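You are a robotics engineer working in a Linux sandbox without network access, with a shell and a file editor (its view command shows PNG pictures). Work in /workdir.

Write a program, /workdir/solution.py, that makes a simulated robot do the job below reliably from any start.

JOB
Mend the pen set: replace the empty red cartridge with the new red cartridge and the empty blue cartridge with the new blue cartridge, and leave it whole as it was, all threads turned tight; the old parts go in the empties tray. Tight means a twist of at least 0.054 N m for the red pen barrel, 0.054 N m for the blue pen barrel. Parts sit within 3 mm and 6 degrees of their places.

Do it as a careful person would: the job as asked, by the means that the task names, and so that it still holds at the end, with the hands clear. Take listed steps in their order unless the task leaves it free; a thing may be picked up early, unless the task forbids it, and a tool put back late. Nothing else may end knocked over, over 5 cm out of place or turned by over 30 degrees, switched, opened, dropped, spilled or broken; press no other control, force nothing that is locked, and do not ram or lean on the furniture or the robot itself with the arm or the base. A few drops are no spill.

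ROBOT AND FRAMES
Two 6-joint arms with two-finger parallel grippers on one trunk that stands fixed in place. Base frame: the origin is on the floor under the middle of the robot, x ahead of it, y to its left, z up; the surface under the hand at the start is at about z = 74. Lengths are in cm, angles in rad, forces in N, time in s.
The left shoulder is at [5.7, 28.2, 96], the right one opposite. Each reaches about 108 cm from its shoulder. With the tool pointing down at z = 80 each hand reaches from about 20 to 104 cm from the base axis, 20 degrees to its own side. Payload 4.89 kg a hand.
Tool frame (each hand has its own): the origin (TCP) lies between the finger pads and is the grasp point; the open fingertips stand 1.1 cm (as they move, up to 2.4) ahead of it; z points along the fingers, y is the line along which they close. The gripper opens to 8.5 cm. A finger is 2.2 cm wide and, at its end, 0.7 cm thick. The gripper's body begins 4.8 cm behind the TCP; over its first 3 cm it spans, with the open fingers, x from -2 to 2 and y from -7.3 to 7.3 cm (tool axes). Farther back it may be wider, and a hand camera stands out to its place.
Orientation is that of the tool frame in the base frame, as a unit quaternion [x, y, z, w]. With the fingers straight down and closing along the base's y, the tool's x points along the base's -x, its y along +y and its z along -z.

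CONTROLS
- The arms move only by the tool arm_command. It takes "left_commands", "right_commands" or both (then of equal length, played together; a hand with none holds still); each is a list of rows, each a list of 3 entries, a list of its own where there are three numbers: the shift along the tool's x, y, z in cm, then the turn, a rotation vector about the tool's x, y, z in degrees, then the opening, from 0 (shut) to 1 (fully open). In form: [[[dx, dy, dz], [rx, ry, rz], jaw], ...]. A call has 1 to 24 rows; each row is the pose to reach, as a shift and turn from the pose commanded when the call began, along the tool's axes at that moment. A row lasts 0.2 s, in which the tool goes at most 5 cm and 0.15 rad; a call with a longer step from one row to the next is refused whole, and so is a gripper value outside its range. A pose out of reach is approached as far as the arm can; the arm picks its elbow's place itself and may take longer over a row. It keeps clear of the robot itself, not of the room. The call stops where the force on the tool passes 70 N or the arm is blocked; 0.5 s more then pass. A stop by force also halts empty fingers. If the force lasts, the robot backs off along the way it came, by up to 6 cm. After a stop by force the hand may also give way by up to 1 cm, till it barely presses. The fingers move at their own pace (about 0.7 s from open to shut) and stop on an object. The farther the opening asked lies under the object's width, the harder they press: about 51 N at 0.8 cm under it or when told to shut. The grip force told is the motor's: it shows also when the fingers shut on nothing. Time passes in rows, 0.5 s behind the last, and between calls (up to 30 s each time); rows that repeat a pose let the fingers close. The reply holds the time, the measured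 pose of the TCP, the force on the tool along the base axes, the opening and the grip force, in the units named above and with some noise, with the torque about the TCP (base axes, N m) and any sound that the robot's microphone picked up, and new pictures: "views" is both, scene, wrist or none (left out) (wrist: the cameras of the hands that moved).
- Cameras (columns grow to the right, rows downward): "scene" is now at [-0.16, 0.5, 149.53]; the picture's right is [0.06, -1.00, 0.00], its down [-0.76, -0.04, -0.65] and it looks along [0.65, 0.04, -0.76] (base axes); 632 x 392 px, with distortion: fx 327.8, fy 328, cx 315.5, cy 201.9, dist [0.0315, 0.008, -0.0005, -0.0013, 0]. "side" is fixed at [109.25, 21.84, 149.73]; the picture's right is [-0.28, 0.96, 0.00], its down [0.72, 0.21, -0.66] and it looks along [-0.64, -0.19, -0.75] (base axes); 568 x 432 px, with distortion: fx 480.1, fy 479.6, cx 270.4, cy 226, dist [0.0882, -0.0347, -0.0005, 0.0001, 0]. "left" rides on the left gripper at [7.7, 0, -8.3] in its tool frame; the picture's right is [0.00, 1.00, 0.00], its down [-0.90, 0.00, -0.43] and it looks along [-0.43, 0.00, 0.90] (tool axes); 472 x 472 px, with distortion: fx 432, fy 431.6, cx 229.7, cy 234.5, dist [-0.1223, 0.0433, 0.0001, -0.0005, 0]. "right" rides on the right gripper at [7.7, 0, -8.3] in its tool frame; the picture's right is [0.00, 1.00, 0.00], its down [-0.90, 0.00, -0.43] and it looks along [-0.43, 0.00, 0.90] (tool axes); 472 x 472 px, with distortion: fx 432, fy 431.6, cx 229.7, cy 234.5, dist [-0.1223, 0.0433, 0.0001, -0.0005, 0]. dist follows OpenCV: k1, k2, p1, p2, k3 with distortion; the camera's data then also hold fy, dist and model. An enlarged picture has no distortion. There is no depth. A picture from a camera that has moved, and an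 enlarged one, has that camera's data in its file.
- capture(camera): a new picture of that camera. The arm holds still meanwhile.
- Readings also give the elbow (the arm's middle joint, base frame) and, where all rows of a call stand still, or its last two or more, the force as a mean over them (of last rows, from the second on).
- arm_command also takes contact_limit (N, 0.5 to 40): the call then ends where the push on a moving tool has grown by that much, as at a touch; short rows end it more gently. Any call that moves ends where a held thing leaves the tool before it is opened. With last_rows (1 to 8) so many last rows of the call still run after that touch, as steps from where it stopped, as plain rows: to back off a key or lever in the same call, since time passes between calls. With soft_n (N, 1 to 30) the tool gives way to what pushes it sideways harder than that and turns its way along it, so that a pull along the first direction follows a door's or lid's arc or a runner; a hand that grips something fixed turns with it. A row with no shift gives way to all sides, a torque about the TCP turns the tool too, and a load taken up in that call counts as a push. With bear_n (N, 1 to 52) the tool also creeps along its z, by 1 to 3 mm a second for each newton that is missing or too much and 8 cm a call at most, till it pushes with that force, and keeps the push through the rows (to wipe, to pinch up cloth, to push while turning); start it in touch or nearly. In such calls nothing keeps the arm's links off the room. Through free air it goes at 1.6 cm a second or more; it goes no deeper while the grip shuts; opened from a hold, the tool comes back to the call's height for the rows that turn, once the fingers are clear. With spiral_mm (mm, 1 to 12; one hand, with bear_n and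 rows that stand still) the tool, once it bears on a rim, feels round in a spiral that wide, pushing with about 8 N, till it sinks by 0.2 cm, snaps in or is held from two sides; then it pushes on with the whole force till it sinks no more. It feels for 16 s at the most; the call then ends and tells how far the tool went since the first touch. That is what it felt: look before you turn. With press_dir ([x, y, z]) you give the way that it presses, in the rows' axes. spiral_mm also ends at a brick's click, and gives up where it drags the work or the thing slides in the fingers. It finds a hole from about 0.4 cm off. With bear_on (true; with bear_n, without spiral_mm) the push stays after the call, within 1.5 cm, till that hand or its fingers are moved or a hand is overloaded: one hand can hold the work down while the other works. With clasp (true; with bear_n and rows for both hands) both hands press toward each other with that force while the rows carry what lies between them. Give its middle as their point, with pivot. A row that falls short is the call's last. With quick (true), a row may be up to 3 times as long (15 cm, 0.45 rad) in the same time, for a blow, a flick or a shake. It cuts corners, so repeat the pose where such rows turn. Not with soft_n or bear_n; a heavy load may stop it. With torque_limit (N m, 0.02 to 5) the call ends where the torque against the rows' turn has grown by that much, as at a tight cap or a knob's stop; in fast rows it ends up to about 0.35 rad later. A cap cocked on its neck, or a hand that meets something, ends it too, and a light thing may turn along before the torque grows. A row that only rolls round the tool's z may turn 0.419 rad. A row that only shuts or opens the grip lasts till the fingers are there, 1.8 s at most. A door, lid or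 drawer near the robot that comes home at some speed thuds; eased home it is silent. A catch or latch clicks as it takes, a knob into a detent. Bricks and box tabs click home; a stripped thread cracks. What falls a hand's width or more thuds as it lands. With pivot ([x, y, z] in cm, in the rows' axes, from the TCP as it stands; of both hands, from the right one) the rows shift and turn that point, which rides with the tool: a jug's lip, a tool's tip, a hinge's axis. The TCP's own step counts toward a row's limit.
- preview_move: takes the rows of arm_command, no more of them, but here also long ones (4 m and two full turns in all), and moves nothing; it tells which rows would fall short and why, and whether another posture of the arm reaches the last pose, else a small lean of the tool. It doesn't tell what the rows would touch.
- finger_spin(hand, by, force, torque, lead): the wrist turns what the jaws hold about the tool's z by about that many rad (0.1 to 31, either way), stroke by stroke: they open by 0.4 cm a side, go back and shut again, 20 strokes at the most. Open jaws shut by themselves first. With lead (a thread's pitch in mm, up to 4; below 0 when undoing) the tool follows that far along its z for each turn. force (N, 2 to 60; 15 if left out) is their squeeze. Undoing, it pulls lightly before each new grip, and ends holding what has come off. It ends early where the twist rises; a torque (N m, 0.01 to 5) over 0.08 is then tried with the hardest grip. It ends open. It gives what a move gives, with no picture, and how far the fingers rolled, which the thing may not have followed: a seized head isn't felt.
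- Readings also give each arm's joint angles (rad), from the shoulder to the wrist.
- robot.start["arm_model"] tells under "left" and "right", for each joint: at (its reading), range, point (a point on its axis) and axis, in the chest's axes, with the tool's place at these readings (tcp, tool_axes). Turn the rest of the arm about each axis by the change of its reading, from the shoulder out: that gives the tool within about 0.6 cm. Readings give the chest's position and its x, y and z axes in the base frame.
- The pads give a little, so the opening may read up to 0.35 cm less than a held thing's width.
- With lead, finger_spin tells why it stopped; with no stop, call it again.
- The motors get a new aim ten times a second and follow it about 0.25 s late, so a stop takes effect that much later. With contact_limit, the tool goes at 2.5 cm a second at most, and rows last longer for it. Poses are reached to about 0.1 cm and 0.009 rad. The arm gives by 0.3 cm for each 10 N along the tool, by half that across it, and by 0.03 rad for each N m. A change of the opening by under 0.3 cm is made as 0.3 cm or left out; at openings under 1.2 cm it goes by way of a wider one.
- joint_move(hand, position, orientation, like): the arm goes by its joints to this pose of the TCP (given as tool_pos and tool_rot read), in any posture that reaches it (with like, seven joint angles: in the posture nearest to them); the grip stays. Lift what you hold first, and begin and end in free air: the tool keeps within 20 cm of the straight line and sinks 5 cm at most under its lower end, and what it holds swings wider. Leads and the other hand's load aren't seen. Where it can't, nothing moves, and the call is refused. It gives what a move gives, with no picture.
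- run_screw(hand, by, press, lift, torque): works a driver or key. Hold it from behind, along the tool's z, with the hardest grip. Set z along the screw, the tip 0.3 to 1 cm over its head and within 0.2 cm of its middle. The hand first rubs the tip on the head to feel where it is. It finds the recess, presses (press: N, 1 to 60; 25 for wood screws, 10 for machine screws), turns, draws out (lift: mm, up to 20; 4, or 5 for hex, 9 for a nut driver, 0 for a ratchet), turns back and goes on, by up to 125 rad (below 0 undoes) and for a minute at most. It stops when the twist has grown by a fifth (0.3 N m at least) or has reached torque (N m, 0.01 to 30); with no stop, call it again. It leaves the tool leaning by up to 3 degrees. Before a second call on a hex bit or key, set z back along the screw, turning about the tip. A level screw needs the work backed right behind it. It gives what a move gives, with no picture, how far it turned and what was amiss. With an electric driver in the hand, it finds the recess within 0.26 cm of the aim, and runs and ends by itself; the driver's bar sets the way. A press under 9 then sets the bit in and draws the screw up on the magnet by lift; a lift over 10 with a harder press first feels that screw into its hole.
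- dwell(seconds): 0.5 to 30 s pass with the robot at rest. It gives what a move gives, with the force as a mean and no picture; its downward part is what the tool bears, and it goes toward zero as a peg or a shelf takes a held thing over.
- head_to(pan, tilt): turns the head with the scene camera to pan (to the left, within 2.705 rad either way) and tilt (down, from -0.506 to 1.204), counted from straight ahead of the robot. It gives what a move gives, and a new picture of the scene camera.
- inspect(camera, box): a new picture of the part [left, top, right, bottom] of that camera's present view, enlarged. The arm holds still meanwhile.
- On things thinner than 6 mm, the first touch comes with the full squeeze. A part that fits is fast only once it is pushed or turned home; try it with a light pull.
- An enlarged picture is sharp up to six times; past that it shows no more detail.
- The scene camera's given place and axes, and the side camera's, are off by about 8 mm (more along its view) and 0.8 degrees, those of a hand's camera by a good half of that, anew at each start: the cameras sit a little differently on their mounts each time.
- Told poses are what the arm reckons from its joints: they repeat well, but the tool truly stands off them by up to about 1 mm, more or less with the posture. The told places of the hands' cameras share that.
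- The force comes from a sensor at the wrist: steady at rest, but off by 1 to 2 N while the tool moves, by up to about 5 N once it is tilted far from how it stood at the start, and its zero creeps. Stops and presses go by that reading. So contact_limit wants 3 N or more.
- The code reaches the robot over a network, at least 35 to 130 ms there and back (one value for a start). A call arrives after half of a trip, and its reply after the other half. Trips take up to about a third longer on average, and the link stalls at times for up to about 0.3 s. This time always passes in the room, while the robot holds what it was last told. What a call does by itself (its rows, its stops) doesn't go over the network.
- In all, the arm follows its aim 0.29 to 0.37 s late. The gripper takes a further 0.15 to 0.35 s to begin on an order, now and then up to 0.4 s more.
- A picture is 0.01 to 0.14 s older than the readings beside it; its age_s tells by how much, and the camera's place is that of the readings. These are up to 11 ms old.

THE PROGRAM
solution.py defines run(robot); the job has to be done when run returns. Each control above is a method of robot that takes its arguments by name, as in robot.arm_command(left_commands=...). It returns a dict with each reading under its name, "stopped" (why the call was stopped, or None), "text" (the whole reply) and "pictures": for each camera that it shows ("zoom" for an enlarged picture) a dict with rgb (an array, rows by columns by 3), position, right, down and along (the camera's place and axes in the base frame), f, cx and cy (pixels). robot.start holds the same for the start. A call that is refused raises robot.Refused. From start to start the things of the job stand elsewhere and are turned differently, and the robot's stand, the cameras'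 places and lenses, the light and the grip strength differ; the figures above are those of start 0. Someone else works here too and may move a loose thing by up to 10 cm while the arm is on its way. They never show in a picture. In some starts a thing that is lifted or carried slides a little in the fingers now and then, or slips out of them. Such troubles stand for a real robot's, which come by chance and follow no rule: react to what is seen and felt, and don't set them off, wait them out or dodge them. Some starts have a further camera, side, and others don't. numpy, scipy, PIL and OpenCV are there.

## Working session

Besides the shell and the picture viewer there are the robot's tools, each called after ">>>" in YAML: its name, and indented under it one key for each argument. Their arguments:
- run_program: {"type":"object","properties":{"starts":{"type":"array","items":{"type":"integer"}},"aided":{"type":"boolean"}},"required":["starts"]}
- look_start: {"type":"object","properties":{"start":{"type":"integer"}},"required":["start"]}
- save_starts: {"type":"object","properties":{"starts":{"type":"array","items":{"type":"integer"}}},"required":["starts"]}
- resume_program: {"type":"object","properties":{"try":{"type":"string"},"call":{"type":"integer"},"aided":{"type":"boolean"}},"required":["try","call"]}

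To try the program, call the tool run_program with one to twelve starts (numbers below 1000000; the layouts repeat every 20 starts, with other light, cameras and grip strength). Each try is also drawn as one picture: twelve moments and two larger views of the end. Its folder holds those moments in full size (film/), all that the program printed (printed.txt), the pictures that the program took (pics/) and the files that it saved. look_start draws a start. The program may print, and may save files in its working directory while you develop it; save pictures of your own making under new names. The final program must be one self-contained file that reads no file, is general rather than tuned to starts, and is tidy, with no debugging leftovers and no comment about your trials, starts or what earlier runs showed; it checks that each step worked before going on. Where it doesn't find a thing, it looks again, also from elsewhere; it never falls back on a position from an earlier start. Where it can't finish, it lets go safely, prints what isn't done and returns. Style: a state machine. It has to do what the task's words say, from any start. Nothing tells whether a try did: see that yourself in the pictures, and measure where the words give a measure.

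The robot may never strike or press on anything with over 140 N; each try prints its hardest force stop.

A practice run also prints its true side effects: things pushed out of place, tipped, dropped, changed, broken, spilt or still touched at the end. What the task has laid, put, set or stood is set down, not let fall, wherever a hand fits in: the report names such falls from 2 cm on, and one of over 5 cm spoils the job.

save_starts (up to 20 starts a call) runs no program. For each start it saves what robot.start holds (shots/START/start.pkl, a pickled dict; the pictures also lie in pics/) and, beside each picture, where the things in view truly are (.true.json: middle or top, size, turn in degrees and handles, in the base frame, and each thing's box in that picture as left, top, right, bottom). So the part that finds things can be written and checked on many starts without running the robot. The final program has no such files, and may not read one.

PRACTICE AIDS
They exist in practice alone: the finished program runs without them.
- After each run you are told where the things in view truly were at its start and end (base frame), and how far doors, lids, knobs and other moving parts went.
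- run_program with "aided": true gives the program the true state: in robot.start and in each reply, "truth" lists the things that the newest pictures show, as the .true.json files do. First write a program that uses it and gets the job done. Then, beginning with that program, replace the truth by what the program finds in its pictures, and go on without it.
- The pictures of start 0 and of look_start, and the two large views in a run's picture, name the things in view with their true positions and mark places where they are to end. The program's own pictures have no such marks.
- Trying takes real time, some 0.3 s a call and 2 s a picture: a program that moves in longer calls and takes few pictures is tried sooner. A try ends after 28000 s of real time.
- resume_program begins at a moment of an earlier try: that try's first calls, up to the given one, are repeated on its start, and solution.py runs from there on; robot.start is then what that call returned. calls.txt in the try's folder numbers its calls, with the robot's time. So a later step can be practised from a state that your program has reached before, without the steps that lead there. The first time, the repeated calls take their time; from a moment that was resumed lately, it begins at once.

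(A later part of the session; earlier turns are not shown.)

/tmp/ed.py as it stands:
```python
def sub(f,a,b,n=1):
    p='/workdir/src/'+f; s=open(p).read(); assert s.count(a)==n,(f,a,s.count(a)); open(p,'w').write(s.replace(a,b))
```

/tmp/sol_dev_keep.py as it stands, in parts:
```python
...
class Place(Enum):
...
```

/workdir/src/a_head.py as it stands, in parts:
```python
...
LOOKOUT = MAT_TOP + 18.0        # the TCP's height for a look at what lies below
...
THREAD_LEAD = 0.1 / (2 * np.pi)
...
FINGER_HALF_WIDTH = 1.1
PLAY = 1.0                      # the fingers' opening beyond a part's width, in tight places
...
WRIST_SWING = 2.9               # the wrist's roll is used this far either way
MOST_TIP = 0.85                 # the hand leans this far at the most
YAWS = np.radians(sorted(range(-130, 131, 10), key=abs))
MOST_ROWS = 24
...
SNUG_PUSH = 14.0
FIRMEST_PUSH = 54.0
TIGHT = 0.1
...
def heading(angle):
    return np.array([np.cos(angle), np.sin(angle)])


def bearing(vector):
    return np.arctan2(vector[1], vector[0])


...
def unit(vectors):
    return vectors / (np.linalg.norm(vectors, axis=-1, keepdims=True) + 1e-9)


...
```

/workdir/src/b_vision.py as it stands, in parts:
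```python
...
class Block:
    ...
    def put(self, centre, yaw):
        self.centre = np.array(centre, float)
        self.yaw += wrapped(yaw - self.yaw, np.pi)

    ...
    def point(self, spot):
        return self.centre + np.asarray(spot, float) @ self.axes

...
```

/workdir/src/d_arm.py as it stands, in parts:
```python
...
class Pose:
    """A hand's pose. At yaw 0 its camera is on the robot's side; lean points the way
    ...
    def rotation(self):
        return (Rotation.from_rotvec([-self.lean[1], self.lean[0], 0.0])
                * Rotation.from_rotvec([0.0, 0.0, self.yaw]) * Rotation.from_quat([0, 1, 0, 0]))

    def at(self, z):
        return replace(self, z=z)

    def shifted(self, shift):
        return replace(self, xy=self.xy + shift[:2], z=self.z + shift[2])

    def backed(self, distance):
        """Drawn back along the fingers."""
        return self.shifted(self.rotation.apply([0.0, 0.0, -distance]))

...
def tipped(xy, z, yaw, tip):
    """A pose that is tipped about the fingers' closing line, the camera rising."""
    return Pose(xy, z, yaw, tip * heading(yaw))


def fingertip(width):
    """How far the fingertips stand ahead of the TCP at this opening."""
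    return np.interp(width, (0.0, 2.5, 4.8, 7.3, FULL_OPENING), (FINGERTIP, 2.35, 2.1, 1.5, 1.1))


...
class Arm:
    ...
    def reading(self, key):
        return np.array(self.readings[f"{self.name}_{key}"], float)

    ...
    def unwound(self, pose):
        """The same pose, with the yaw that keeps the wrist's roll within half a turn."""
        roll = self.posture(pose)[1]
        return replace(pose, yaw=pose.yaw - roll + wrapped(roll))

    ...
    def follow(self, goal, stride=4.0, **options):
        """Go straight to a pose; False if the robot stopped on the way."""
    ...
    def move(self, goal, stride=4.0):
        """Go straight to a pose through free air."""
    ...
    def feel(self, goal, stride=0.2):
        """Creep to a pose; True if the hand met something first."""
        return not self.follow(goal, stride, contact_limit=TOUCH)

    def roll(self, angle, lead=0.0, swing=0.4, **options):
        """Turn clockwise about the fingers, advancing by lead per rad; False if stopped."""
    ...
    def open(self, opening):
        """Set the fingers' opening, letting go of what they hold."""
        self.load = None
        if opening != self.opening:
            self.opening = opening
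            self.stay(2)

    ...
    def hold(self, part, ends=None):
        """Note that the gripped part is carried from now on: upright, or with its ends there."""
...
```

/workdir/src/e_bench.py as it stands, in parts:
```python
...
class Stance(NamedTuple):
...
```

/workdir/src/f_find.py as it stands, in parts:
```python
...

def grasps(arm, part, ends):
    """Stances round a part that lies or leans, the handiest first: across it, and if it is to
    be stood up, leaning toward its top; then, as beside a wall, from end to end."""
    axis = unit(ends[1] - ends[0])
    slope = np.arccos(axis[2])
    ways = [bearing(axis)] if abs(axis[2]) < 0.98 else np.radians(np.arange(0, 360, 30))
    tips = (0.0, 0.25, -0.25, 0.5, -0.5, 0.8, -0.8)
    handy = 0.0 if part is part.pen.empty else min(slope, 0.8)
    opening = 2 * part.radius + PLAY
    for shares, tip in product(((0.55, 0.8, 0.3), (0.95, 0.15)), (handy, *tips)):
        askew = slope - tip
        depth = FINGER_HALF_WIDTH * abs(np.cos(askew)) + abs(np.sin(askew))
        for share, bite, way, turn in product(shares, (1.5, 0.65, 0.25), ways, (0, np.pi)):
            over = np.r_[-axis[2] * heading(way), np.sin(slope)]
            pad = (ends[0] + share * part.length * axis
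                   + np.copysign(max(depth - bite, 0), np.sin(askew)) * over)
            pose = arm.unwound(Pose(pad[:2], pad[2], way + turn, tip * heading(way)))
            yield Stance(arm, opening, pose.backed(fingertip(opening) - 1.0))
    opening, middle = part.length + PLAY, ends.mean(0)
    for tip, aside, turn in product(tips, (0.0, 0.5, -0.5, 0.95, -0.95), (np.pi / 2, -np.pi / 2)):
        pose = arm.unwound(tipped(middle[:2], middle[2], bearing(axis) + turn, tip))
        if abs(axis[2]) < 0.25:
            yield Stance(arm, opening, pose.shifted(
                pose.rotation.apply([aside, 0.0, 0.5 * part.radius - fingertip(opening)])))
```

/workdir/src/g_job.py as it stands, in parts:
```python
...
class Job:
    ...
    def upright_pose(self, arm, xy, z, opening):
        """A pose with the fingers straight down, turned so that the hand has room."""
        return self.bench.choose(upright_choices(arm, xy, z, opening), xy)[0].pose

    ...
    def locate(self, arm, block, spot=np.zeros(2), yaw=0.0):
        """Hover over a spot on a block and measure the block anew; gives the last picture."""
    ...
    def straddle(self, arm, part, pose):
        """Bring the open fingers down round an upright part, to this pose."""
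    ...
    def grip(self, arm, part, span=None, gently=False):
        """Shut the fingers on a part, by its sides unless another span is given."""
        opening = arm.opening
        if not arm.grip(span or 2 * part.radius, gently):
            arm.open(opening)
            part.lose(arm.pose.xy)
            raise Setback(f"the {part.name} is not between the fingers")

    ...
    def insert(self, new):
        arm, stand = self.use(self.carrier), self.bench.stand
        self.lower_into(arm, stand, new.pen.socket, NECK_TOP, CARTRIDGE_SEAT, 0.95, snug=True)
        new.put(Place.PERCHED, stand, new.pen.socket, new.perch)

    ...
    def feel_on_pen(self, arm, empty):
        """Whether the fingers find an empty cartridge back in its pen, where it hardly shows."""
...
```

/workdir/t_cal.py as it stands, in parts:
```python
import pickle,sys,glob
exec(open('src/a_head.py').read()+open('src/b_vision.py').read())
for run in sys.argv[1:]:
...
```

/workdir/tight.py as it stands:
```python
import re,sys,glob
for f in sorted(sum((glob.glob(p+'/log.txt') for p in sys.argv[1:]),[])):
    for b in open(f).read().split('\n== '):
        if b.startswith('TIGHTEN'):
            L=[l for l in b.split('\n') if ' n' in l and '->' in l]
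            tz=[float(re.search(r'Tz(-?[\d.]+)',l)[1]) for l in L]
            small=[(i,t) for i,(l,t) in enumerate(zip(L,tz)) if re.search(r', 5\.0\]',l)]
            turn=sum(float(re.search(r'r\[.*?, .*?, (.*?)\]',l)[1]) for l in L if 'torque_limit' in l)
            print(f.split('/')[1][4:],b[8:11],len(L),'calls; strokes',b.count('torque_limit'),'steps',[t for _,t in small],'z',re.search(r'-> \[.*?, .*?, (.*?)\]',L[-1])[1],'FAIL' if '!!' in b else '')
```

```bash
cd /workdir && cat src/g_job.py
```

```text
# ---------------------------------------------------------------- the job

class Step(Enum):
    SURVEY = auto()
    CALIBRATE = auto()
    UNSCREW = auto()
    PARK = auto()
    PULL = auto()
    DISCARD = auto()
    TAKE = auto()
    INSERT = auto()
    PRESS = auto()
    MOUNT = auto()
    TIGHTEN = auto()
    RECOVER = auto()
    SET_DOWN = auto()
    DONE = auto()


class Job:
    """A state machine: the step that is due follows from where each part is."""

    def __init__(self, robot):
        self.robot, self.bench = robot, Bench()
        readings = dict(robot.start)
        self.arms = self.left, self.right = [Arm(robot, name, readings) for name in ("left", "right")]
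        self.surveyed = False
        self.tries = Counter()
        self.handlers = {
            Step.SURVEY: self.survey, Step.CALIBRATE: self.calibrate, Step.UNSCREW: self.unscrew,
            Step.PARK: self.park, Step.PULL: self.pull, Step.DISCARD: self.discard,
            Step.TAKE: self.take, Step.INSERT: self.insert, Step.PRESS: self.press,
            Step.MOUNT: self.mount, Step.TIGHTEN: self.tighten, Step.RECOVER: self.recover,
            Step.SET_DOWN: self.set_down}

    def next_step(self):
        """The step that is due, and what it works on."""
        if not self.surveyed:
            return Step.SURVEY, self.bench.mat
        for arm in self.arms:
            if arm.mount is None:
                return Step.CALIBRATE, arm
        for part in self.bench.parts:
            given_up = part is part.pen.empty and self.tries[Step.RECOVER, part] == MOST_TRIES
            if part.place is Place.LOOSE and not given_up:
                return Step.RECOVER, part
            if part.place is Place.FETCHED:
                return Step.SET_DOWN, part
        for pen in self.bench.pens:
            if pen.new.place is Place.SEATED:
                plan = {pen.barrel: {Place.STORED: Step.TAKE, Place.HELD: Step.MOUNT,
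                                     Place.PERCHED: Step.TIGHTEN}}
            else:
                plan = {pen.barrel: {Place.SEATED: Step.UNSCREW, Place.HELD: Step.PARK},
                        pen.empty: {Place.SEATED: Step.PULL, Place.HELD: Step.DISCARD},
                        pen.new: {Place.STORED: Step.TAKE, Place.HELD: Step.INSERT,
                                  Place.PERCHED: Step.PRESS}}
            for part, steps in plan.items():
                if part.place in steps:
                    return steps[part.place], part
        return Step.DONE, None

    def run(self):
        step, subject = self.next_step()
        while step is not Step.DONE and self.tries[step, subject] < MOST_TRIES:
            self.tries[step, subject] += 1
            try:
                self.handlers[step](subject)
            except (Setback, self.robot.Refused) as trouble:
                print(f"{step.name} ({subject.name}): {trouble}")
            step, subject = self.next_step()
        self.withdraw()
        self.report()

    def withdraw(self):
        """Set down what is still held and take both hands clear."""
        for arm in self.arms if self.surveyed else ():
            for _ in range(3):
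                with suppress(Setback, self.robot.Refused):
                    if arm.load is not None:
                        self.set_down(arm.load)
            with suppress(Setback, self.robot.Refused):
                self.retire(arm)

    def report(self):
        undone = [text for pen in self.bench.pens for text, done in (
            (f"the {pen.empty.name} is not in the tray", pen.empty.place is Place.DISCARDED),
            (f"the {pen.new.name} is not fitted", pen.new.place is Place.SEATED),
            (f"the {pen.barrel.name} is not screwed on", pen.barrel.place is Place.SEATED))
            if not done]
        print("Not done: " + "; ".join(undone) if undone else "Both pens are mended.")

    # ------------------------------------------------------------ getting about

    @property
    def carrier(self):
        return next(arm for arm in self.arms if arm.load is not None)

    def travel(self, arm, goal):
        """Go up, across and down to a pose."""
        start = arm.aim
        if start.gap(goal.at(start.z)) > 0.4:
            height = self.bench.crossing_height(arm.shape(), start, goal)
            arm.move(start.at(max(start.z, height)))
            arm.move(goal.at(max(goal.z, height)))
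        arm.move(goal)

    def retire(self, arm):
        """Wait beside the mat, out of the other hand's way and the head's view."""
        self.travel(arm, Pose(self.bench.mat.centre + (-12.0, 3.0 + 39.0 * arm.side), MAT_TOP + 31))

    def other(self, arm):
        return self.right if arm is self.left else self.left

    def use(self, arm):
        self.retire(self.other(arm))
        return arm

    def best_arm(self, here, *later):
        """An arm that reaches here and, with the most ease, the later places too."""
        return min(self.arms, key=lambda arm: (max(arm.stretch(here), EASY_STRETCH),
                                               max(map(arm.stretch, (here, *later)))))

    def destination(self, part):
        """Where a part is to be carried next."""
        if part is part.pen.empty:
            return self.bench.tray.centre
        if part is part.pen.barrel and part.pen.new.place is not Place.SEATED:
            return self.bench.rest.centre
        return self.bench.stand.point(part.pen.socket)

    def upright_pose(self, arm, xy, z, opening):
        """A pose with the fingers straight down, turned so that the hand has room."""
        return self.bench.choose(upright_choices(arm, xy, z, opening), xy)[0].pose

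    # ------------------------------------------------------------ looking

    def head_views(self):
        """Pictures from the head: as it stands, then turned to either side."""
        yield View(self.robot.capture(camera="scene")["pictures"]["scene"])
        for pan, tilt in ((0.0, 0.85), (0.4, 0.8), (-0.4, 0.8), (0.0, 0.85)):
            yield View(self.robot.head_to(pan=pan, tilt=tilt)["pictures"]["scene"])

    def hover(self, arm, xy, yaw, rise=0.0, slant=0.0):
        """Point the hand at a place from well clear above it, and take a picture."""
        self.travel(arm, self.bench.raised(arm.shape(), arm.lookout(xy, yaw, rise, slant), 1.5))
        return arm.look()

    def survey(self, mat):
        """Find the mat and, roughly, the things on it."""
        bench = self.bench
        for view in self.head_views():
            for block in bench.blocks:
                block.centre = None
            if find_mat(view, mat) and find_stand(view, bench.stand, mat) and all(
                    match_block(view, block, mat.centre, mat.length / 2, mat, bench.others(block))
                    for block in bench.blocks[1:]):
                self.surveyed = True
                return
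        for arm in self.arms:
            arm.move(arm.pose.shifted((-4.0, 6.0 * arm.side, 6.0)))
        raise Setback("the pen set is not all in view")

    def calibrate(self, arm):
        """Measure how a hand's camera sits, from the pens' flanges seen from all round."""
        bench, stand = self.bench, self.bench.stand
        self.use(arm).open(FULL_OPENING)
        believed, sightings = stand.centre, []
        for rise, yaw in ((8.0, 0.0), (0.0, -2.1), (0.0, 0.0), (0.0, 2.1)):
            view = self.hover(arm, stand.centre, yaw, rise)
            if not sightings and not match_block(view, stand, stand.centre, 13.0, bench.mat, []):
                self.surveyed = False
                raise Setback("the pen stand is not below the hand")
            fit_outline(view, stand)
            for side in (1, -1):
                flange = fit_flange(view, stand.point((side * PEN_OFFSET, 0.0)))
                if flange is not None:
                    sightings.append((view, side, *flange))
        if min(sum(sighting[1] == side for sighting in sightings) for side in (1, -1)) < 3:
            raise Setback("the pens' flanges were not seen from enough sides")
        mount, error = solve_mount(sightings)
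        if error > 0.04:
            raise Setback("the views of the flanges do not agree")
        arm.mount = mount
        view.remount(mount)
        fit_outline(view, stand)
        if np.linalg.norm(stand.centre - believed) < 5.0:
            for block in [bench.mat] + bench.others(stand):
                block.centre = block.centre + stand.centre - believed

    def locate(self, arm, block, spot=np.zeros(2), yaw=0.0):
        """Hover over a spot on a block and measure the block anew; gives the last picture."""
        bench = self.bench
        for attempt, turn in enumerate((0.0, 0.0, 0.0, 0.8, -0.8)):
            expected = block.point(spot)
            low = attempt == 0 and arm.load is not None and block is not bench.stand
            view = self.hover(arm, expected, np.clip(yaw + turn, YAWS.min(), YAWS.max()), -8.0 * low)
            found = fit_stand(view, block, spot) if block is bench.stand else fit_outline(view, block)
            if found and np.linalg.norm(block.point(spot) - expected) < 2.0:
                return view
            if not found and attempt != 2:
                view = self.hover(arm, expected, arm.aim.yaw, 15.0)
                match_block(view, block, block.centre, 13.0, bench.mat, bench.others(block))
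            elif not found:
                self.retire(arm)
                any(match_block(view, block, bench.mat.centre, bench.mat.length / 2, bench.mat,
                                bench.others(block)) for view in self.head_views())
        raise Setback(f"the {block.name} was not found")

    # ------------------------------------------------------------ handling

    def straddle(self, arm, part, pose):
        """Bring the open fingers down round an upright part, to this pose."""
        arm.open(part.opening)
        above = pose.at(pose.z - part.hang + part.length + FINGERTIP + 0.6)
        self.travel(arm, above)
        if arm.feel(pose, 0.5):
            arm.move(above)
            raise Setback(f"the fingers met something beside the {part.name}")

    def grip(self, arm, part, span=None, gently=False):
        """Shut the fingers on a part, by its sides unless another span is given."""
        opening = arm.opening
        if not arm.grip(span or 2 * part.radius, gently):
            arm.open(opening)
            part.lose(arm.pose.xy)
            raise Setback(f"the {part.name} is not between the fingers")

    def lift(self, arm, part, xy, foot):
        """Pick up an upright part; where there is room, a grip across centres it first."""
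        z = foot + part.hang
        choice = self.bench.roomiest(
            [[Stance(arm, part.opening, Pose(xy, z, yaw + share * turn)) for share in (1.0, 0.5, 0.0)]
             for yaw in YAWS for turn in (np.pi / 2, -np.pi / 2)], xy
        ) or self.bench.roomiest(upright_choices(arm, xy, z, part.opening), xy)
        if choice is None:
            self.fetch(arm, part, np.array([np.r_[xy, foot], np.r_[xy, foot + part.length]]))
            return
        poses = [stance.pose for stance in choice]
        self.straddle(arm, part, poses[0])
        if len(poses) > 1:
            self.grip(arm, part)
            arm.open(part.opening)
            arm.roll(poses[0].yaw - poses[-1].yaw)
        self.grip(arm, part)
        arm.hold(part)
        arm.move(poses[-1].at(z + 2.5), stride=1.0)

    def lower_into(self, arm, block, spot, entry, seat, slack, snug=False):
        """Guide the held part's foot past the height entry, down to within slack of seat,
        and let go of it there. A snug fit takes a push."""
        part, hang = arm.load, arm.load.hang
        if arm.stretch(block.point(spot)) > MOST_STRETCH:
            part.put(Place.FETCHED)
            raise Setback(f"the {block.name} is too far for the {arm.name} arm")
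        goal = self.upright_pose(arm, block.point(spot), seat + hang, part.opening)
        self.locate(arm, block, spot, goal.yaw)
        goal = self.upright_pose(arm, block.point(spot), seat + hang, part.opening)
        mouth = goal.at(entry + hang + 0.9)
        self.travel(arm, mouth.at(max(arm.aim.z, mouth.z + 1.0)))
        touched = arm.feel(mouth, 0.5) or arm.feel(goal.at(goal.z - 0.6))
        for attempt in range(3 * touched):
            if attempt:
                arm.stay(4, bear_n=8.0, spiral_mm=3.5)
            if snug:
                arm.stay(8, bear_n=SNUG_PUSH)
            if arm.pose.z < goal.z + slack:
                arm.open(part.opening)
                return
        arm.doubt_grip()
        arm.move(arm.pose.at(mouth.z + arm.sag), stride=1.0)
        raise Setback(f"the {part.name} did not go into its place")

    def let_down(self, choices):
        """Lower the held part by the roomiest choice till it touches, and let go of it."""
        arm, opening, goal = self.bench.choose(choices)[0]
        self.travel(arm, goal.at(goal.z + arm.sag + 2.0))
        arm.feel(goal.at(goal.z - 2.5))
        if arm.pose.z > goal.z + arm.sag + 0.4:
            arm.doubt_grip()
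            raise Setback(f"the {arm.load.name} met something on its way down")
        middle = arm.pose.position + arm.pose.rotation.apply(arm.ends.mean(0))
        arm.load.lose(middle[:2])
        arm.open(opening)
        arm.follow(arm.aim.at(LOOKOUT), 1.5)

    # ------------------------------------------------------------ the steps for each pen

    def unscrew(self, barrel):
        """Undo the barrel stroke by stroke, till a light pull lifts it off its thread."""
        arm = self.use(self.best_arm(barrel.xy, self.bench.rest.centre))
        self.locate(arm, barrel.base, barrel.spot)
        xy = barrel.xy
        self.straddle(arm, barrel, Pose(xy, barrel.foot + barrel.hang))
        for stroke in range(MOST_STROKES):
            arm.roll(arm.twist + WRIST_SWING)
            self.grip(arm, barrel)
            if not arm.roll(-2 * WRIST_SWING, THREAD_LEAD, torque_limit=0.35):
                arm.open(barrel.opening)
                raise Setback("the barrel does not turn")
            arm.open(barrel.opening)
            if stroke < 3:
                continue
            arm.roll(arm.aim.yaw)
            pose = Pose(xy, THREAD_START + barrel.hang)
            arm.move(pose)
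            self.grip(arm, barrel)
            free = arm.force()
            arm.follow(pose.at(pose.z + 0.3), 0.1)
            if free - arm.force() < 3.0:
                arm.hold(barrel)
                arm.move(pose.at(pose.z + 3.8), stride=1.0)
                return
            arm.follow(pose)
            arm.open(barrel.opening)
        raise Setback("the barrel does not come off its thread")

    def park(self, barrel):
        """Stand the barrel on the peg that is farther from the pens; out of its reach, on the mat."""
        mat, rest, stand = self.bench.mat, self.bench.rest, self.bench.stand
        arm = self.use(self.carrier)
        peg = max(PEGS, key=lambda peg: np.linalg.norm(rest.point(peg) - stand.centre))
        if arm.stretch(rest.point(peg)) > MOST_STRETCH:
            self.set_down(barrel)
            barrel.put(Place.STORED, mat, mat.spot(barrel.last_seen), MAT_TOP)
        else:
            self.lower_into(arm, rest, peg, PEG_TOP, REST_TOP, 1.0)
            barrel.put(Place.STORED, rest, rest.spot(arm.pose.xy), REST_TOP)

    def pull(self, empty):
        """Pull the empty cartridge while the other hand's fingertips hold the stand down."""
        stand = self.bench.stand
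        puller = self.right if empty.xy[1] > stand.centre[1] else self.left
        if puller.stretch(empty.xy) > EASY_STRETCH:
            puller = self.best_arm(empty.xy)
        helper = self.use(self.other(puller))
        self.locate(helper, stand, empty.spot)
        outward, choices = np.clip(abs(bearing(empty.xy - stand.centre)), 1.4, 2.0), []
        for way in helper.side * np.array(sorted(np.arange(0.8, 2.4, 0.08),
                                                 key=lambda way: abs(way - outward))):
            tip = Pose(empty.xy + 2.8 * heading(way), STAND_TOP + 0.8,
                       wrapped(way - np.pi / 2, np.pi), 0.7 * heading(way))
            choices.append([Stance(helper, 0.0, tip.backed(FINGERTIP)),
                            Stance(puller, empty.opening, Pose(empty.xy, empty.foot + empty.hang, way))])
        brace, grasp = (stance.pose for stance in self.bench.choose(choices, empty.xy))
        helper.open(0.0)
        self.travel(helper, brace.shifted((0.0, 0.0, 0.7)))
        try:
            if not helper.feel(brace.at(brace.z - 1.2)) or helper.pose.z > brace.z + 0.2:
                raise Setback("the fingertips did not land on the stand")
            helper.stay(6, bear_n=HOLD_DOWN, bear_on=True,
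                        press_dir=brace.rotation.inv().apply([0.0, 0.0, -1.0]).tolist())
            self.locate(puller, stand, empty.spot, grasp.yaw)
            self.draw(puller, empty, replace(grasp, xy=empty.xy))
        finally:
            helper.follow(helper.aim.shifted((0.0, 0.0, HOLD_DOWN * GIVE + 0.8)), 0.4)
            helper.move(helper.pose.backed(7.0), stride=2.0)
            self.retire(helper)

    def draw(self, arm, empty, pose):
        self.straddle(arm, empty, pose)
        self.grip(arm, empty)
        free = arm.force()
        arm.follow(pose.at(pose.z + 1.7), 0.1)
        if free - arm.force() > 3.0:
            arm.follow(pose, 0.3)
            arm.open(empty.opening)
            arm.move(pose.at(pose.z + 6.0))
            raise Setback("the cartridge does not come out")
        arm.hold(empty)

    def discard(self, empty):
        """Set the empty cartridge on the tray's floor, as flat as may be, so that it lies down."""
        arm, tray = self.use(self.carrier), self.bench.tray
        self.locate(arm, tray)
        lane = tray.point((0.0, 0.8 * np.sign(empty.pen.socket[0])))
        choices = []
        for tip in sorted((0.0, 0.3, -0.3, 0.55, -0.55),
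                          key=lambda tip: round(abs(arm.load_axis(0.0, tip)[2]), 1)):
            for yaw in wrapped(tray.yaw + np.pi * np.array([0.0, 1.0, 0.5, -0.5])):
                choices.append([Stance(arm, arm.span + PLAY, arm.resting(lane, TRAY_FLOOR, yaw, tip))])
        self.let_down(choices)
        empty.put(Place.DISCARDED)

    def take(self, part):
        """Pick a new cartridge, known by its colour, or a parked barrel."""
        if part.base is self.bench.mat:
            part.lose(part.xy)
            return
        arm = self.use(self.best_arm(part.base.centre, self.destination(part)))
        view = self.locate(arm, part.base)
        spots = sorted(self.bench.holes) if part.spot is None else [part.spot]
        shown = [inked(view, part, part.base.point(spot), part.foot) for spot in spots]
        if max(shown) < 0.2:
            part.lose(part.base.centre)
            raise Setback(f"the {part.name} does not show in its place")
        part.spot = spots[np.argmax(shown)]
        if part.base is self.bench.holder:
            self.bench.holes.discard(part.spot)
        self.lift(arm, part, part.xy, part.foot)

    def insert(self, new):
        arm, stand = self.use(self.carrier), self.bench.stand
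        self.lower_into(arm, stand, new.pen.socket, NECK_TOP, CARTRIDGE_SEAT, 0.95, snug=True)
        new.put(Place.PERCHED, stand, new.pen.socket, new.perch)

    def press(self, new):
        """Push the cartridge home with shut fingertips, harder and harder till it snaps in."""
        arm = self.use(self.best_arm(new.xy))
        self.locate(arm, new.base, new.spot)
        home = self.upright_pose(arm, new.xy, CARTRIDGE_SEAT + new.length + FINGERTIP, 0.0)
        arm.open(0.0)
        self.travel(arm, home.at(home.z + 1.5))
        free = arm.force()
        if not arm.feel(home.at(home.z - 0.7)):
            new.lose(new.xy)
            raise Setback(f"the {new.name} is not in the pen")
        snapped, push = False, 0.0
        while not snapped and push < FIRMEST_PUSH and arm.pose.z > home.z - 0.5:
            step = GIVE * min(10.0, FIRMEST_PUSH + 3.0 - push)
            reply = arm.send([((0.0, 0.0, step), np.zeros(3))] * 4)
            snapped, push = "snap" in str(reply.get("heard")), arm.reading("mean force")[2] - free
        seated = abs(arm.pose.z - home.z) < (0.4 if snapped else 0.25)
        arm.follow(home.at(home.z + 2.0), 0.5)
        if not seated:
            new.lose(new.xy)
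            raise Setback(f"the {new.name} did not go home")
        new.put(Place.SEATED, new.base, new.spot, CARTRIDGE_SEAT)

    def mount(self, barrel):
        stand, pen = self.bench.stand, barrel.pen
        self.lower_into(self.use(self.carrier), stand, pen.socket, CARTRIDGE_SEAT + CARTRIDGE_LENGTH,
                        THREAD_START, 0.25)
        barrel.put(Place.PERCHED, stand, pen.socket, barrel.perch)
        pen.turned = 0.0

    def tighten(self, barrel):
        """Screw the barrel on till it is tight, which has to take some turns."""
        arm, pen = self.use(self.best_arm(barrel.xy)), barrel.pen
        self.locate(arm, barrel.base, barrel.spot)
        self.straddle(arm, barrel, Pose(barrel.xy, barrel.foot + barrel.hang))
        tight = any(self.screw_stroke(arm, barrel) for _ in range(MOST_STROKES))
        arm.roll(arm.aim.yaw)
        if not tight or pen.turned < 3 * np.pi:
            self.unscrew(barrel)
            raise Setback("the thread did not take")
        barrel.put(Place.SEATED, barrel.base, barrel.spot, BARREL_SEAT)

    def screw_stroke(self, arm, barrel):
        """One turn of the wrist; True if the barrel ends tight. Where the twist rises, small
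        steps follow, in a grip so gentle that the fingers slide before the thread strips."""
        arm.roll(arm.twist - WRIST_SWING)
        slack, start, twist = arm.reading("wrist_torque")[2], arm.twist, 0.0
        self.grip(arm, barrel, gently=True)
        while twist < TIGHT and arm.twist > 0.9 - WRIST_SWING:
            if arm.roll(arm.twist + WRIST_SWING - 0.7, THREAD_LEAD, torque_limit=0.06):
                break
            for _ in range(8):
                arm.roll(0.08)
                twist = max(twist, arm.reading("wrist_torque")[2] - slack)
                if twist > 1.5 * TIGHT:
                    break
        barrel.pen.turned += start - arm.twist
        arm.open(barrel.opening)
        return twist >= TIGHT

    # ------------------------------------------------------------ parts that got away

    def recover(self, part):
        """Find a loose part and pick it up, unless it sits on its pen."""
        bench, pen = self.bench, part.pen
        for arm in self.arms:
            if arm.aim.z < LOOKOUT - 1.0:
                arm.follow(arm.aim.at(LOOKOUT), 1.5)
        arm = self.use(self.best_arm(part.last_seen, self.destination(part)))
        if part is pen.empty and self.feel_on_pen(arm, part):
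            part.put(Place.SEATED, bench.stand, pen.socket, part.perch)
            return
        ends = self.search(arm, part)
        part.lose(ends.mean(0)[:2])
        arm = self.use(self.best_arm(part.last_seen, self.destination(part)))
        upright, off = unit(ends[1] - ends[0])[2] > 0.98, ends[0, :2] - bench.stand.point(pen.socket)
        if upright and np.linalg.norm(off) < 0.4 and ends[0, 2] < part.perch + 0.95:
            going_on = part is pen.new or pen.new.place is Place.SEATED
            part.put(Place.PERCHED if going_on else Place.SEATED, bench.stand, pen.socket, part.perch)
        elif upright:
            self.lift(arm, part, part.last_seen, ends[0, 2])
        else:
            if part is pen.empty and bench.tray.covers(part.last_seen, -TRAY_WALL):
                part.put(Place.DISCARDED)
            self.fetch(arm, part, ends)

    def feel_on_pen(self, arm, empty):
        """Whether the fingers find an empty cartridge back in its pen, where it hardly shows."""
        stand, socket = self.bench.stand, empty.pen.socket
        if np.linalg.norm(empty.last_seen - stand.point(socket)) > 3.5:
            return False
        self.locate(arm, stand, socket)
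        pose = self.upright_pose(arm, stand.point(socket), empty.perch + empty.hang, empty.opening)
        found = False
        with suppress(Setback):
            self.straddle(arm, empty, pose)
            found = arm.grip(2 * empty.radius)
        arm.open(empty.opening)
        arm.move(pose.at(LOOKOUT))
        return found

    def circle(self, arm, xy, rise=0.0):
        """Measure the blocks near a place, then give pictures of it from all sides."""
        for block in self.bench.blocks:
            if block.covers(xy, 6.0):
                self.locate(arm, block)
        for yaw, slant in ((-2.1, 0.0), (-0.7, 0.0), (0.0, 0.45), (0.7, 0.0), (2.1, 0.0)):
            view = self.hover(arm, xy - (3.0 - 6.0 * slant) * heading(yaw), yaw, rise, slant)
            fit_outline(view, self.bench.mat)
            yield view

    def search(self, arm, part):
        """A loose part's foot and top: sought from ever higher up, confirmed from close by."""
        arm.open(FULL_OPENING)
        mistaken = []
        for rise in (0.0, 0.0, 10.0, 20.0):
            views = list(self.circle(arm, part.last_seen, rise))
            middle = find_part(views, self.bench, part, part.last_seen, 15.0 + rise, mistaken)[0].mean(0)
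            views = [arm.enlarge(view, middle, part.length / 2 + 1.2) for view in self.circle(arm, middle[:2])]
            ends, fit = find_part(views, self.bench, part, middle[:2], 5.0)
            if fit > 1.05:
                return ends
            mistaken.append(middle)
        raise Setback(f"the {part.name} was not found")

    def fetch(self, arm, part, ends):
        """Pick up a part that lies or leans, with the fingertips just off the ground."""
        _, opening, pose = self.bench.widened(part, ends).choose(
            [[stance] for stance in grasps(arm, part, ends)], np.linspace(*ends[:, :2], 9))[0]
        span, rise = opening - PLAY, ends[1] - ends[0]
        arm.open(opening)
        above = pose.at(pose.z + abs(rise[2]) + part.radius + 2.0)
        self.travel(arm, self.bench.raised(arm.shape(), above, 0.5))
        if arm.feel(pose.at(pose.z - 0.3), 0.3):
            if arm.pose.z > pose.z + 0.3:
                arm.follow(arm.aim.at(LOOKOUT), 1.5)
                raise Setback(f"the fingers met something beside the {part.name}")
            arm.move(arm.pose.shifted((0.0, 0.0, 0.1 + fingertip(span) - fingertip(opening))))
        self.grip(arm, part, span)
        arm.hold(part, ends)
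        if part is not part.pen.empty:
            part.put(Place.FETCHED)
        out = unit(rise * rise[2]) if abs(rise[2]) > 0.5 * part.length else np.array([0.0, 0.0, 1.0])
        arm.move(arm.aim.shifted(2.0 * out), stride=1.0)

    def set_down(self, part):
        """Put the held part on the mat, where the arm that needs it can pick it anew: upright
        if the grip allows, or else lying so that the next grip will."""
        arm, taker = self.use(self.carrier), self.best_arm(self.bench.stand.point(part.pen.socket))
        tips = np.arange(-MOST_TIP, MOST_TIP, 0.01)
        uprightness = np.array([arm.load_axis(0.0, tip)[2] for tip in tips])
        tip = tips[np.argmax(uprightness if uprightness.max() > 0.995
                             else -np.abs(uprightness) - 0.2 * np.abs(tips))]
        spots = [xy for xy in self.bench.free_spots(arm.pose.xy)
                 if max(arm.stretch(xy), taker.stretch(xy)) < 0.95]
        choices = []
        for xy, yaw in product(spots[:20], YAWS[np.round(np.degrees(YAWS)) % 30 == 0]):
            way = arm.load_axis(yaw, tip)[:2]
            choices.append([Stance(arm, arm.span + PLAY, arm.resting(xy, MAT_TOP, yaw, tip)),
                            Stance(taker, part.opening, Pose(xy, MAT_TOP + 2.6, wrapped(bearing(way), np.pi), 0.8 * way))])
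        self.let_down(choices)


def run(robot):
    Job(robot).run()
```

```bash
cd /workdir && cp -r src src_bak4 && cat > /tmp/e1.py <<'EOF'
import sys; sys.path.insert(0,'/tmp')
from ed import sub
s=open('/workdir/src/g_job.py').read()
a=s.index('    def feel_on_pen'); b=s.index('    def circle')
sub('g_job.py', s[a:b], '''    def pick_off_pen(self, arm, empty):
        """Feel for an empty cartridge back in its pen, where it hardly shows, and take it if it
        comes lightly; False if it is not there."""
        stand, socket = self.bench.stand, empty.pen.socket
        if np.linalg.norm(empty.last_seen - stand.point(socket)) > 3.5:
            return False
        self.locate(arm, stand, socket)
        pose = self.upright_pose(arm, stand.point(socket), empty.perch + empty.hang, empty.opening)
        try:
            self.straddle(arm, empty, pose)
            self.grip(arm, empty)
        except Setback:
            arm.move(pose.at(LOOKOUT))
            return False
        if arm.feel(pose.at(pose.z + 1.7), 0.1):
            arm.follow(pose)
            arm.open(empty.opening)
            empty.put(Place.SEATED, stand, socket, empty.perch)
        else:
            arm.hold(empty)
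        return True

''')
sub('g_job.py','''        if part is pen.empty and self.feel_on_pen(arm, part):
            part.put(Place.SEATED, bench.stand, pen.socket, part.perch)
            return
''','''        if part is pen.empty and self.pick_off_pen(arm, part):
            return
''')
sub('g_job.py','''        slack, start, twist = arm.reading("wrist_torque")[2], arm.twist, 0.0
        self.grip(arm, barrel, gently=True)
        while twist < TIGHT and arm.twist > 0.9 - WRIST_SWING:
            if arm.roll(arm.twist + WRIST_SWING - 0.7, THREAD_LEAD, torque_limit=0.06):
                break
            for _ in range(8):
                arm.roll(0.08)
                twist = max(twist, arm.reading("wrist_torque")[2] - slack)
                if twist > 1.5 * TIGHT:
                    break
        barrel.pen.turned += start - arm.twist
        arm.open(barrel.opening)
        return twist >= TIGHT
''','''        slack, start, tight = arm.reading("wrist_torque")[2], arm.twist, False
        self.grip(arm, barrel, gently=True)
        while not tight and arm.twist > 0.9 - WRIST_SWING:
            if arm.roll(arm.twist + WRIST_SWING - 0.7, THREAD_LEAD, torque_limit=0.06):
                break
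            twists = [0.0]
            while len(twists) <= 8 and twists[-1] < 1.5 * TIGHT:
                arm.roll(0.08)
                twists.append(arm.reading("wrist_torque")[2] - slack)
            tight = twists[-1] >= 1.5 * TIGHT or sorted(twists)[-2] >= TIGHT
        barrel.pen.turned += start - arm.twist
        arm.open(barrel.opening)
        return tight
''')
sub('a_head.py','FIRMEST_PUSH = 54.0','FIRMEST_PUSH = 57.0')
s=open('/workdir/src/f_find.py').read()
a=s.index('def grasps')
sub('f_find.py', s[a:], '''def side_grasps(arm, part, ends, shares):
    """Stances across a part, at these shares of its length; if it is to be stood up, those
    that lean toward its top come first."""
    axis = unit(ends[1] - ends[0])
    slope = np.arccos(axis[2])
    ways = [bearing(axis)] if abs(axis[2]) < 0.98 else np.radians(np.arange(0, 360, 30))
    opening = 2 * part.radius + PLAY
    for tip in (0.0 if part is part.pen.empty else min(slope, 0.8), *GRASP_TIPS):
        askew = slope - tip
        depth = FINGER_HALF_WIDTH * abs(np.cos(askew)) + abs(np.sin(askew))
        for share, bite, way, turn in product(shares, (1.5, 0.65, 0.25), ways, (0, np.pi)):
            over = np.r_[-axis[2] * heading(way), np.sin(slope)]
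            pad = (ends[0] + share * part.length * axis
                   + np.copysign(max(depth - bite, 0), np.sin(askew)) * over)
            pose = arm.unwound(Pose(pad[:2], pad[2], way + turn, tip * heading(way)))
            yield Stance(arm, opening, pose.backed(fingertip(opening) - 1.0))


def end_grasps(arm, part, ends):
    """Stances that take a lying part from end to end, as beside a wall."""
    axis, middle, opening = unit(ends[1] - ends[0]), ends.mean(0), part.length + PLAY
    if abs(axis[2]) > 0.25:
        return
    for tip, aside, turn in product(GRASP_TIPS, (0.0, 0.5, -0.5, 0.95, -0.95), (1, -1)):
        pose = arm.unwound(tipped(middle[:2], middle[2], bearing(axis) + turn * np.pi / 2, tip))
        shift = pose.rotation.apply([aside, 0.0, 0.5 * part.radius - fingertip(opening)])
        yield Stance(arm, opening, pose.shifted(shift))


def grasps(arm, part, ends):
    """Stances round a part that lies or leans, the surest first."""
    yield from side_grasps(arm, part, ends, (0.55, 0.8, 0.3))
    yield from end_grasps(arm, part, ends)
    yield from side_grasps(arm, part, ends, (0.95, 0.15))


''')
sub('a_head.py','''YAWS = np.radians(''','''GRASP_TIPS = (0.0, 0.25, -0.25, 0.5, -0.5, 0.8, -0.8)
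YAWS = np.radians(''')
EOF
python3 /tmp/e1.py && ./build.sh dev h_slips.py && awk 'length>105{print FILENAME": "FNR": "length}' src/*.py; cat dev.py; cat h_slips.py; python3 tight.py 'runs/026*' | head -40
```

```text
1709 solution.py
src/b_vision.py: 218: 107
src/c_parts.py: 44: 108
src/d_arm.py: 60: 106
src/e_bench.py: 52: 106
src/e_bench.py: 54: 107
src/f_find.py: 5: 115
src/f_find.py: 74: 108
src/f_find.py: 75: 109
src/g_job.py: 531: 111
src/g_job.py: 572: 123


# ======================================================== dev harness
import time as _time, pickle as _pickle, traceback as _tb
_LOG = open('log.txt', 'w')
_CFG = dict(CFG)
def _log(*a): print(*a, file=_LOG, flush=True)
_TRUE = {}
_PICS = []
_TAG = [None]
_ROUND = [0]
_INLOC = [0]
def _state(job):
    b = job.bench
    return dict(blocks={k.name: (k.centre, k.yaw) for k in (b.mat,) + b.blocks},
                parts={p.name: (p.place.name, p.base and p.base.name, p.spot, p.foot, p.last_seen) for p in b.parts})
class _Spy:
    def __init__(s, robot): s._r = robot; s.start = robot.start; s.Refused = robot.Refused; s.n = 0; s.t = 0; s.drop = None; s.carried = 0.0; s.job = None
    def __getattr__(s, name):
        f = getattr(s._r, name)
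        def call(**kw):
            if name == 'arm_command' and s.drop is not None:
                h = 'left' if 'left_commands' in kw else 'right'
                arm = getattr(s.job, h)
                if arm.load is not None and s.drop(arm.load) is not None and 'contact_limit' not in kw:
                    rows = kw[h + '_commands']
                    P = np.array([[0, 0, 0]] + [r[0] for r in rows]); cum = s.carried + np.cumsum(np.linalg.norm(np.diff(P, axis=0), axis=1))
                    s.carried = cum[-1]
                    if cum[-1] > s.drop(arm.load):
                        k = int(np.argmax(cum > s.drop(arm.load))); s.dropped(arm.load); s.carried = 0.0
                        rows = (rows + rows[-1:] * 2)[:min(k + 3, 24)]; wide = min(1.0, max(0.3, (arm.span + 1.0) / 8.5))
                        _log(f'   DROP {arm.load.name} at row {k}')
                        plain(**{h + '_commands': [[r[0], r[1], r[2] if i < k else wide] for i, r in enumerate(rows)]})
                        r = plain(**{h + '_commands': [[[0, 0, 0], [0, 0, 0], 0.0]] * 2})
                        return dict(r, stopped='the held thing left the tool')
                elif all(a.load is None for a in s.job.arms): s.carried = 0.0
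            return plain(**kw)
        def plain(**kw):
            s.n += 1
            try: r = f(**kw)
            except s.Refused as e:
                _log(f'  #{s.n} {name} REFUSED {e}'); raise
            s.t = r.get('t', s.t)
            for t in r.get('truth') or []:
                if 'centre' in t: _TRUE[t['name']] = dict(t, when=s.n)
            if name == 'arm_command':
                h = 'left' if 'left_commands' in kw else 'right'; rows = kw[h + '_commands']
                o = {k: v for k, v in kw.items() if not k.endswith('commands') and k != 'press_dir'}
                _log(f"  #{s.n} t{s.t:.0f} {h[0].upper()} n{len(rows)} d{np.round(rows[-1][0], 2).tolist()} r{np.round(rows[-1][1]).tolist()} {o or ''} -> {r[h + '_tool_pos']} F{r.get(h + '_mean force', r[h + '_wrist_force'])} Tz{r[h + '_wrist_torque'][2]} w{r[h + '_grip_width']}/{r[h + '_finger_force']:.0f}",
                     r.get('heard') or '', ('STOP ' + r['stopped'][:110]) if r['stopped'] else '',
                     ' | '.join(l for l in r['text'].split('\n') if not l.startswith(('left', 'right', 'chest', 'head', 't:')))[:400] if 'spiral_mm' in kw else '')
            else:
                _log(f'  #{s.n} {name} {kw}')
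                for k, p in (r.get('pictures') or {}).items():
                    _PICS.append(dict(n=s.n, cam=k, pic=p, tag=_TAG[0], round=_ROUND[0], circle=not _INLOC[0], state=_state(s.job), truth=[t for t in r.get('truth') or [] if 'centre' in t]))
            return r
        return call
def _tname(part):
    return part.name.replace(' barrel', ' pen barrel').replace('new ', '')
_locate = Job.locate
def _loc(self, arm, block, spot=np.zeros(2), yaw=0.0):
    _INLOC[0] = 1
    try: v = _locate(self, arm, block, spot, yaw)
    finally: _INLOC[0] = 0
    t = _TRUE.get(block.name)
    if t: _log(f"   LOC {block.name} err {np.round(block.centre - t['centre'][:2], 2)} yaw {np.degrees(wrapped(block.yaw - np.radians(t['yaw']), np.pi)):.1f}")
    return v
Job.locate = _loc
_find = find_part
def find_part(views, bench, part, around, reach, *a):
    t0 = _time.time(); e, s = _find(views, bench, part, around, reach, *a); _ROUND[0] += 1; t = _TRUE.get(_tname(part))
    _log(f"   FIND {part.name} reach {reach} fit {s:.2f} mid {np.round(e.mean(0), 2)} slope {np.degrees(np.arccos(unit(e[1] - e[0])[2])):.0f} way {np.degrees(bearing(e[1] - e[0])):.0f} ({_time.time() - t0:.0f}s) TRUE {t and (t['centre'], t['tilt'], t['when'])}")
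    return e, s
_search = Job.search
def _srch(self, arm, part):
    _ROUND[0] = 0; _TAG[0] = f'{part.name}#{self.tries[Step.RECOVER, part]}'
    try: return _search(self, arm, part)
    finally: _TAG[0] = None
Job.search = _srch
_choose = Bench.choose
def _ch(self, choices, spare=None):
    c = _choose(self, choices, spare); s = c[0]
    if np.hypot(*s.pose.lean) > 0 or len(choices) > 30: _log(f"   CHOICE {[k is c for k in choices].index(True)}/{len(choices)} open {s.opening:.1f} at {np.round(s.pose.position, 1)} yaw {s.pose.yaw:.2f} lean {np.round(s.pose.lean, 2)}")
    return c
Bench.choose = _ch
_inked = inked
def inked(view, part, xy, foot):
    v = _inked(view, part, xy, foot); _log(f'   INK {part.name} {v:.2f}'); return v
_solve = solve_mount
def solve_mount(s):
    m, e = _solve(s); _log('   MOUNT', len(s), np.round(m, 4), 'err %.3f' % e); return m, e
def run(robot):
    spy = _Spy(robot); job = spy.job = Job(spy); t0 = _time.time()
    for step, f in list(job.handlers.items()):
        def h(subject, step=step, f=f):
            _log(f'== {step.name} {subject.name} (call {spy.n}, t {spy.t:.0f}, real {_time.time() - t0:.0f})')
            try: f(subject)
            except Exception as e:
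                _log('!!', type(e).__name__, e); raise
        job.handlers[step] = h
    if 'hook' in globals(): hook(job, spy)
    try: job.run()
    except _Stop: pass
    except Exception: _log(_tb.format_exc()); print(_tb.format_exc()[-600:])
    _log(f'== END call {spy.n} t {spy.t:.0f} real {_time.time() - t0:.0f}')
    if _CFG.get('pics', True):
        _pickle.dump(dict(pics=_PICS, mounts={a.name: a.mount for a in job.arms}), open('data.pkl', 'wb'))
class _Stop(Exception): pass
def hook(job, spy):
    rng = np.random.default_rng(int(1000 * abs(spy.start['right_tool_pos'][0]) + 77 * abs(spy.start['left_tool_pos'][1])) + CFG.get('seed', 0))
    plan, now, count = {}, {}, Counter()
    carries = [(p, k) for pen in job.bench.pens for p, k in ((pen.barrel, 1), (pen.barrel, 2), (pen.empty, 1), (pen.new, 1), (pen.new, 1))]
    for i in rng.choice(len(carries), CFG.get('drops', 3), replace=False):
        p, k = carries[i]; plan[p.name, k] = rng.uniform(1.0, 22 if 'empty' in p.name else 36)
    _log('PLAN', plan)
    hold = Arm.hold
    def _hold(self, part, ends=None):
        hold(self, part, ends); spy.carried = 0.0
        if not job.tries[Step.RECOVER, part] > count[part, 'r']: count[part] += 1; now[part] = plan.get((part.name, count[part]))
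        else: now[part] = None
        count[part, 'r'] = job.tries[Step.RECOVER, part]
    Arm.hold = _hold
    spy.drop = lambda part: now.get(part)
    spy.dropped = lambda part: now.pop(part)
start100 red 25 calls; strokes 4 steps [0.08, 0.1, 0.07, 0.06, 0.15] z 85.07 
start100 blu 36 calls; strokes 5 steps [-0.01, -0.02, 0.0, 0.0, -0.01, 0.02, 0.03, 0.02, 0.07, 0.07, 0.19] z 105.86 
start102 red 28 calls; strokes 4 steps [0.04, 0.06, 0.07, 0.06, 0.08, 0.1, 0.11, 0.12] z 85.04 
start102 blu 31 calls; strokes 4 steps [0.06, 0.06, 0.05, 0.11, 0.12, 0.24] z 105.84 
start103 red 26 calls; strokes 4 steps [0.07, 0.05, 0.06, 0.09, 0.1, 0.18] z 85.07 
start103 blu 30 calls; strokes 4 steps [0.07, 0.0, 0.09, 0.1, 0.11, 0.17] z 105.79 
start104 red 28 calls; strokes 4 steps [0.02, 0.06, 0.05, 0.09, 0.07, 0.05, 0.09, 0.12] z 85.04 
start104 blu 27 calls; strokes 4 steps [0.05, 0.1, 0.09, 0.17] z 105.84 
start105 red 30 calls; strokes 4 steps [0.05, 0.05, 0.08, 0.06, 0.07, 0.19] z 85.02 
start105 blu 39 calls; strokes 5 steps [0.03, 0.02, 0.0, 0.0, 0.02, 0.01, 0.02, 0.03, 0.09, 0.15, 0.23] z 105.86 
start109 red 39 calls; strokes 5 steps [0.0, 0.02, 0.01, 0.02, 0.01, 0.0, 0.01, 0.01, 0.0, 0.06, 0.08, -0.01, 0.04, 0.2] z 84.94 
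start109 blu 30 calls; strokes 4 steps [0.06, 0.05, 0.04, 0.08, 0.17] z 105.8 
start110 red 34 calls; strokes 4 steps [0.02, 0.02, 0.02, 0.02, 0.02, 0.01, 0.01, 0.01, 0.09, 0.15, 0.18] z 84.88 
start110 blu 31 calls; strokes 4 steps [0.08, 0.03, 0.1, 0.15, 0.16, 0.14, 0.12, 0.1] z 105.81 
start111 red 32 calls; strokes 5 steps [0.0, 0.0, 0.0, 0.01, -0.02, 0.01, 0.01, 0.0, 0.07, 0.11, 0.18] z 85.03 
start111 blu 45 calls; strokes 6 steps [0.03, 0.03, 0.04, 0.02, 0.04, 0.03, 0.02, 0.02, 0.02, 0.02, 0.02, 0.03, 0.03, 0.03, 0.02, 0.02, 0.1, 0.08, 0.1, 0.19] z 105.78 
start113 red 28 calls; strokes 4 steps [0.07, 0.06, 0.07, 0.1, 0.16] z 85.0 
start113 blu 30 calls; strokes 4 steps [0.07, 0.04, 0.11, 0.1, 0.19] z 105.69 
start114 red 23 calls; strokes 4 steps [0.07, 0.08, 0.21] z 85.02 
start114 blu 29 calls; strokes 4 steps [0.09, 0.04, 0.13, 0.19] z 105.74 
start117 red 28 calls; strokes 4 steps [0.05, 0.09, 0.09, 0.08, 0.16, 0.16, 0.15, 0.1] z 85.05 
start117 blu 28 calls; strokes 4 steps [0.0, 0.06, 0.09, 0.15, 0.17] z 105.78 
```

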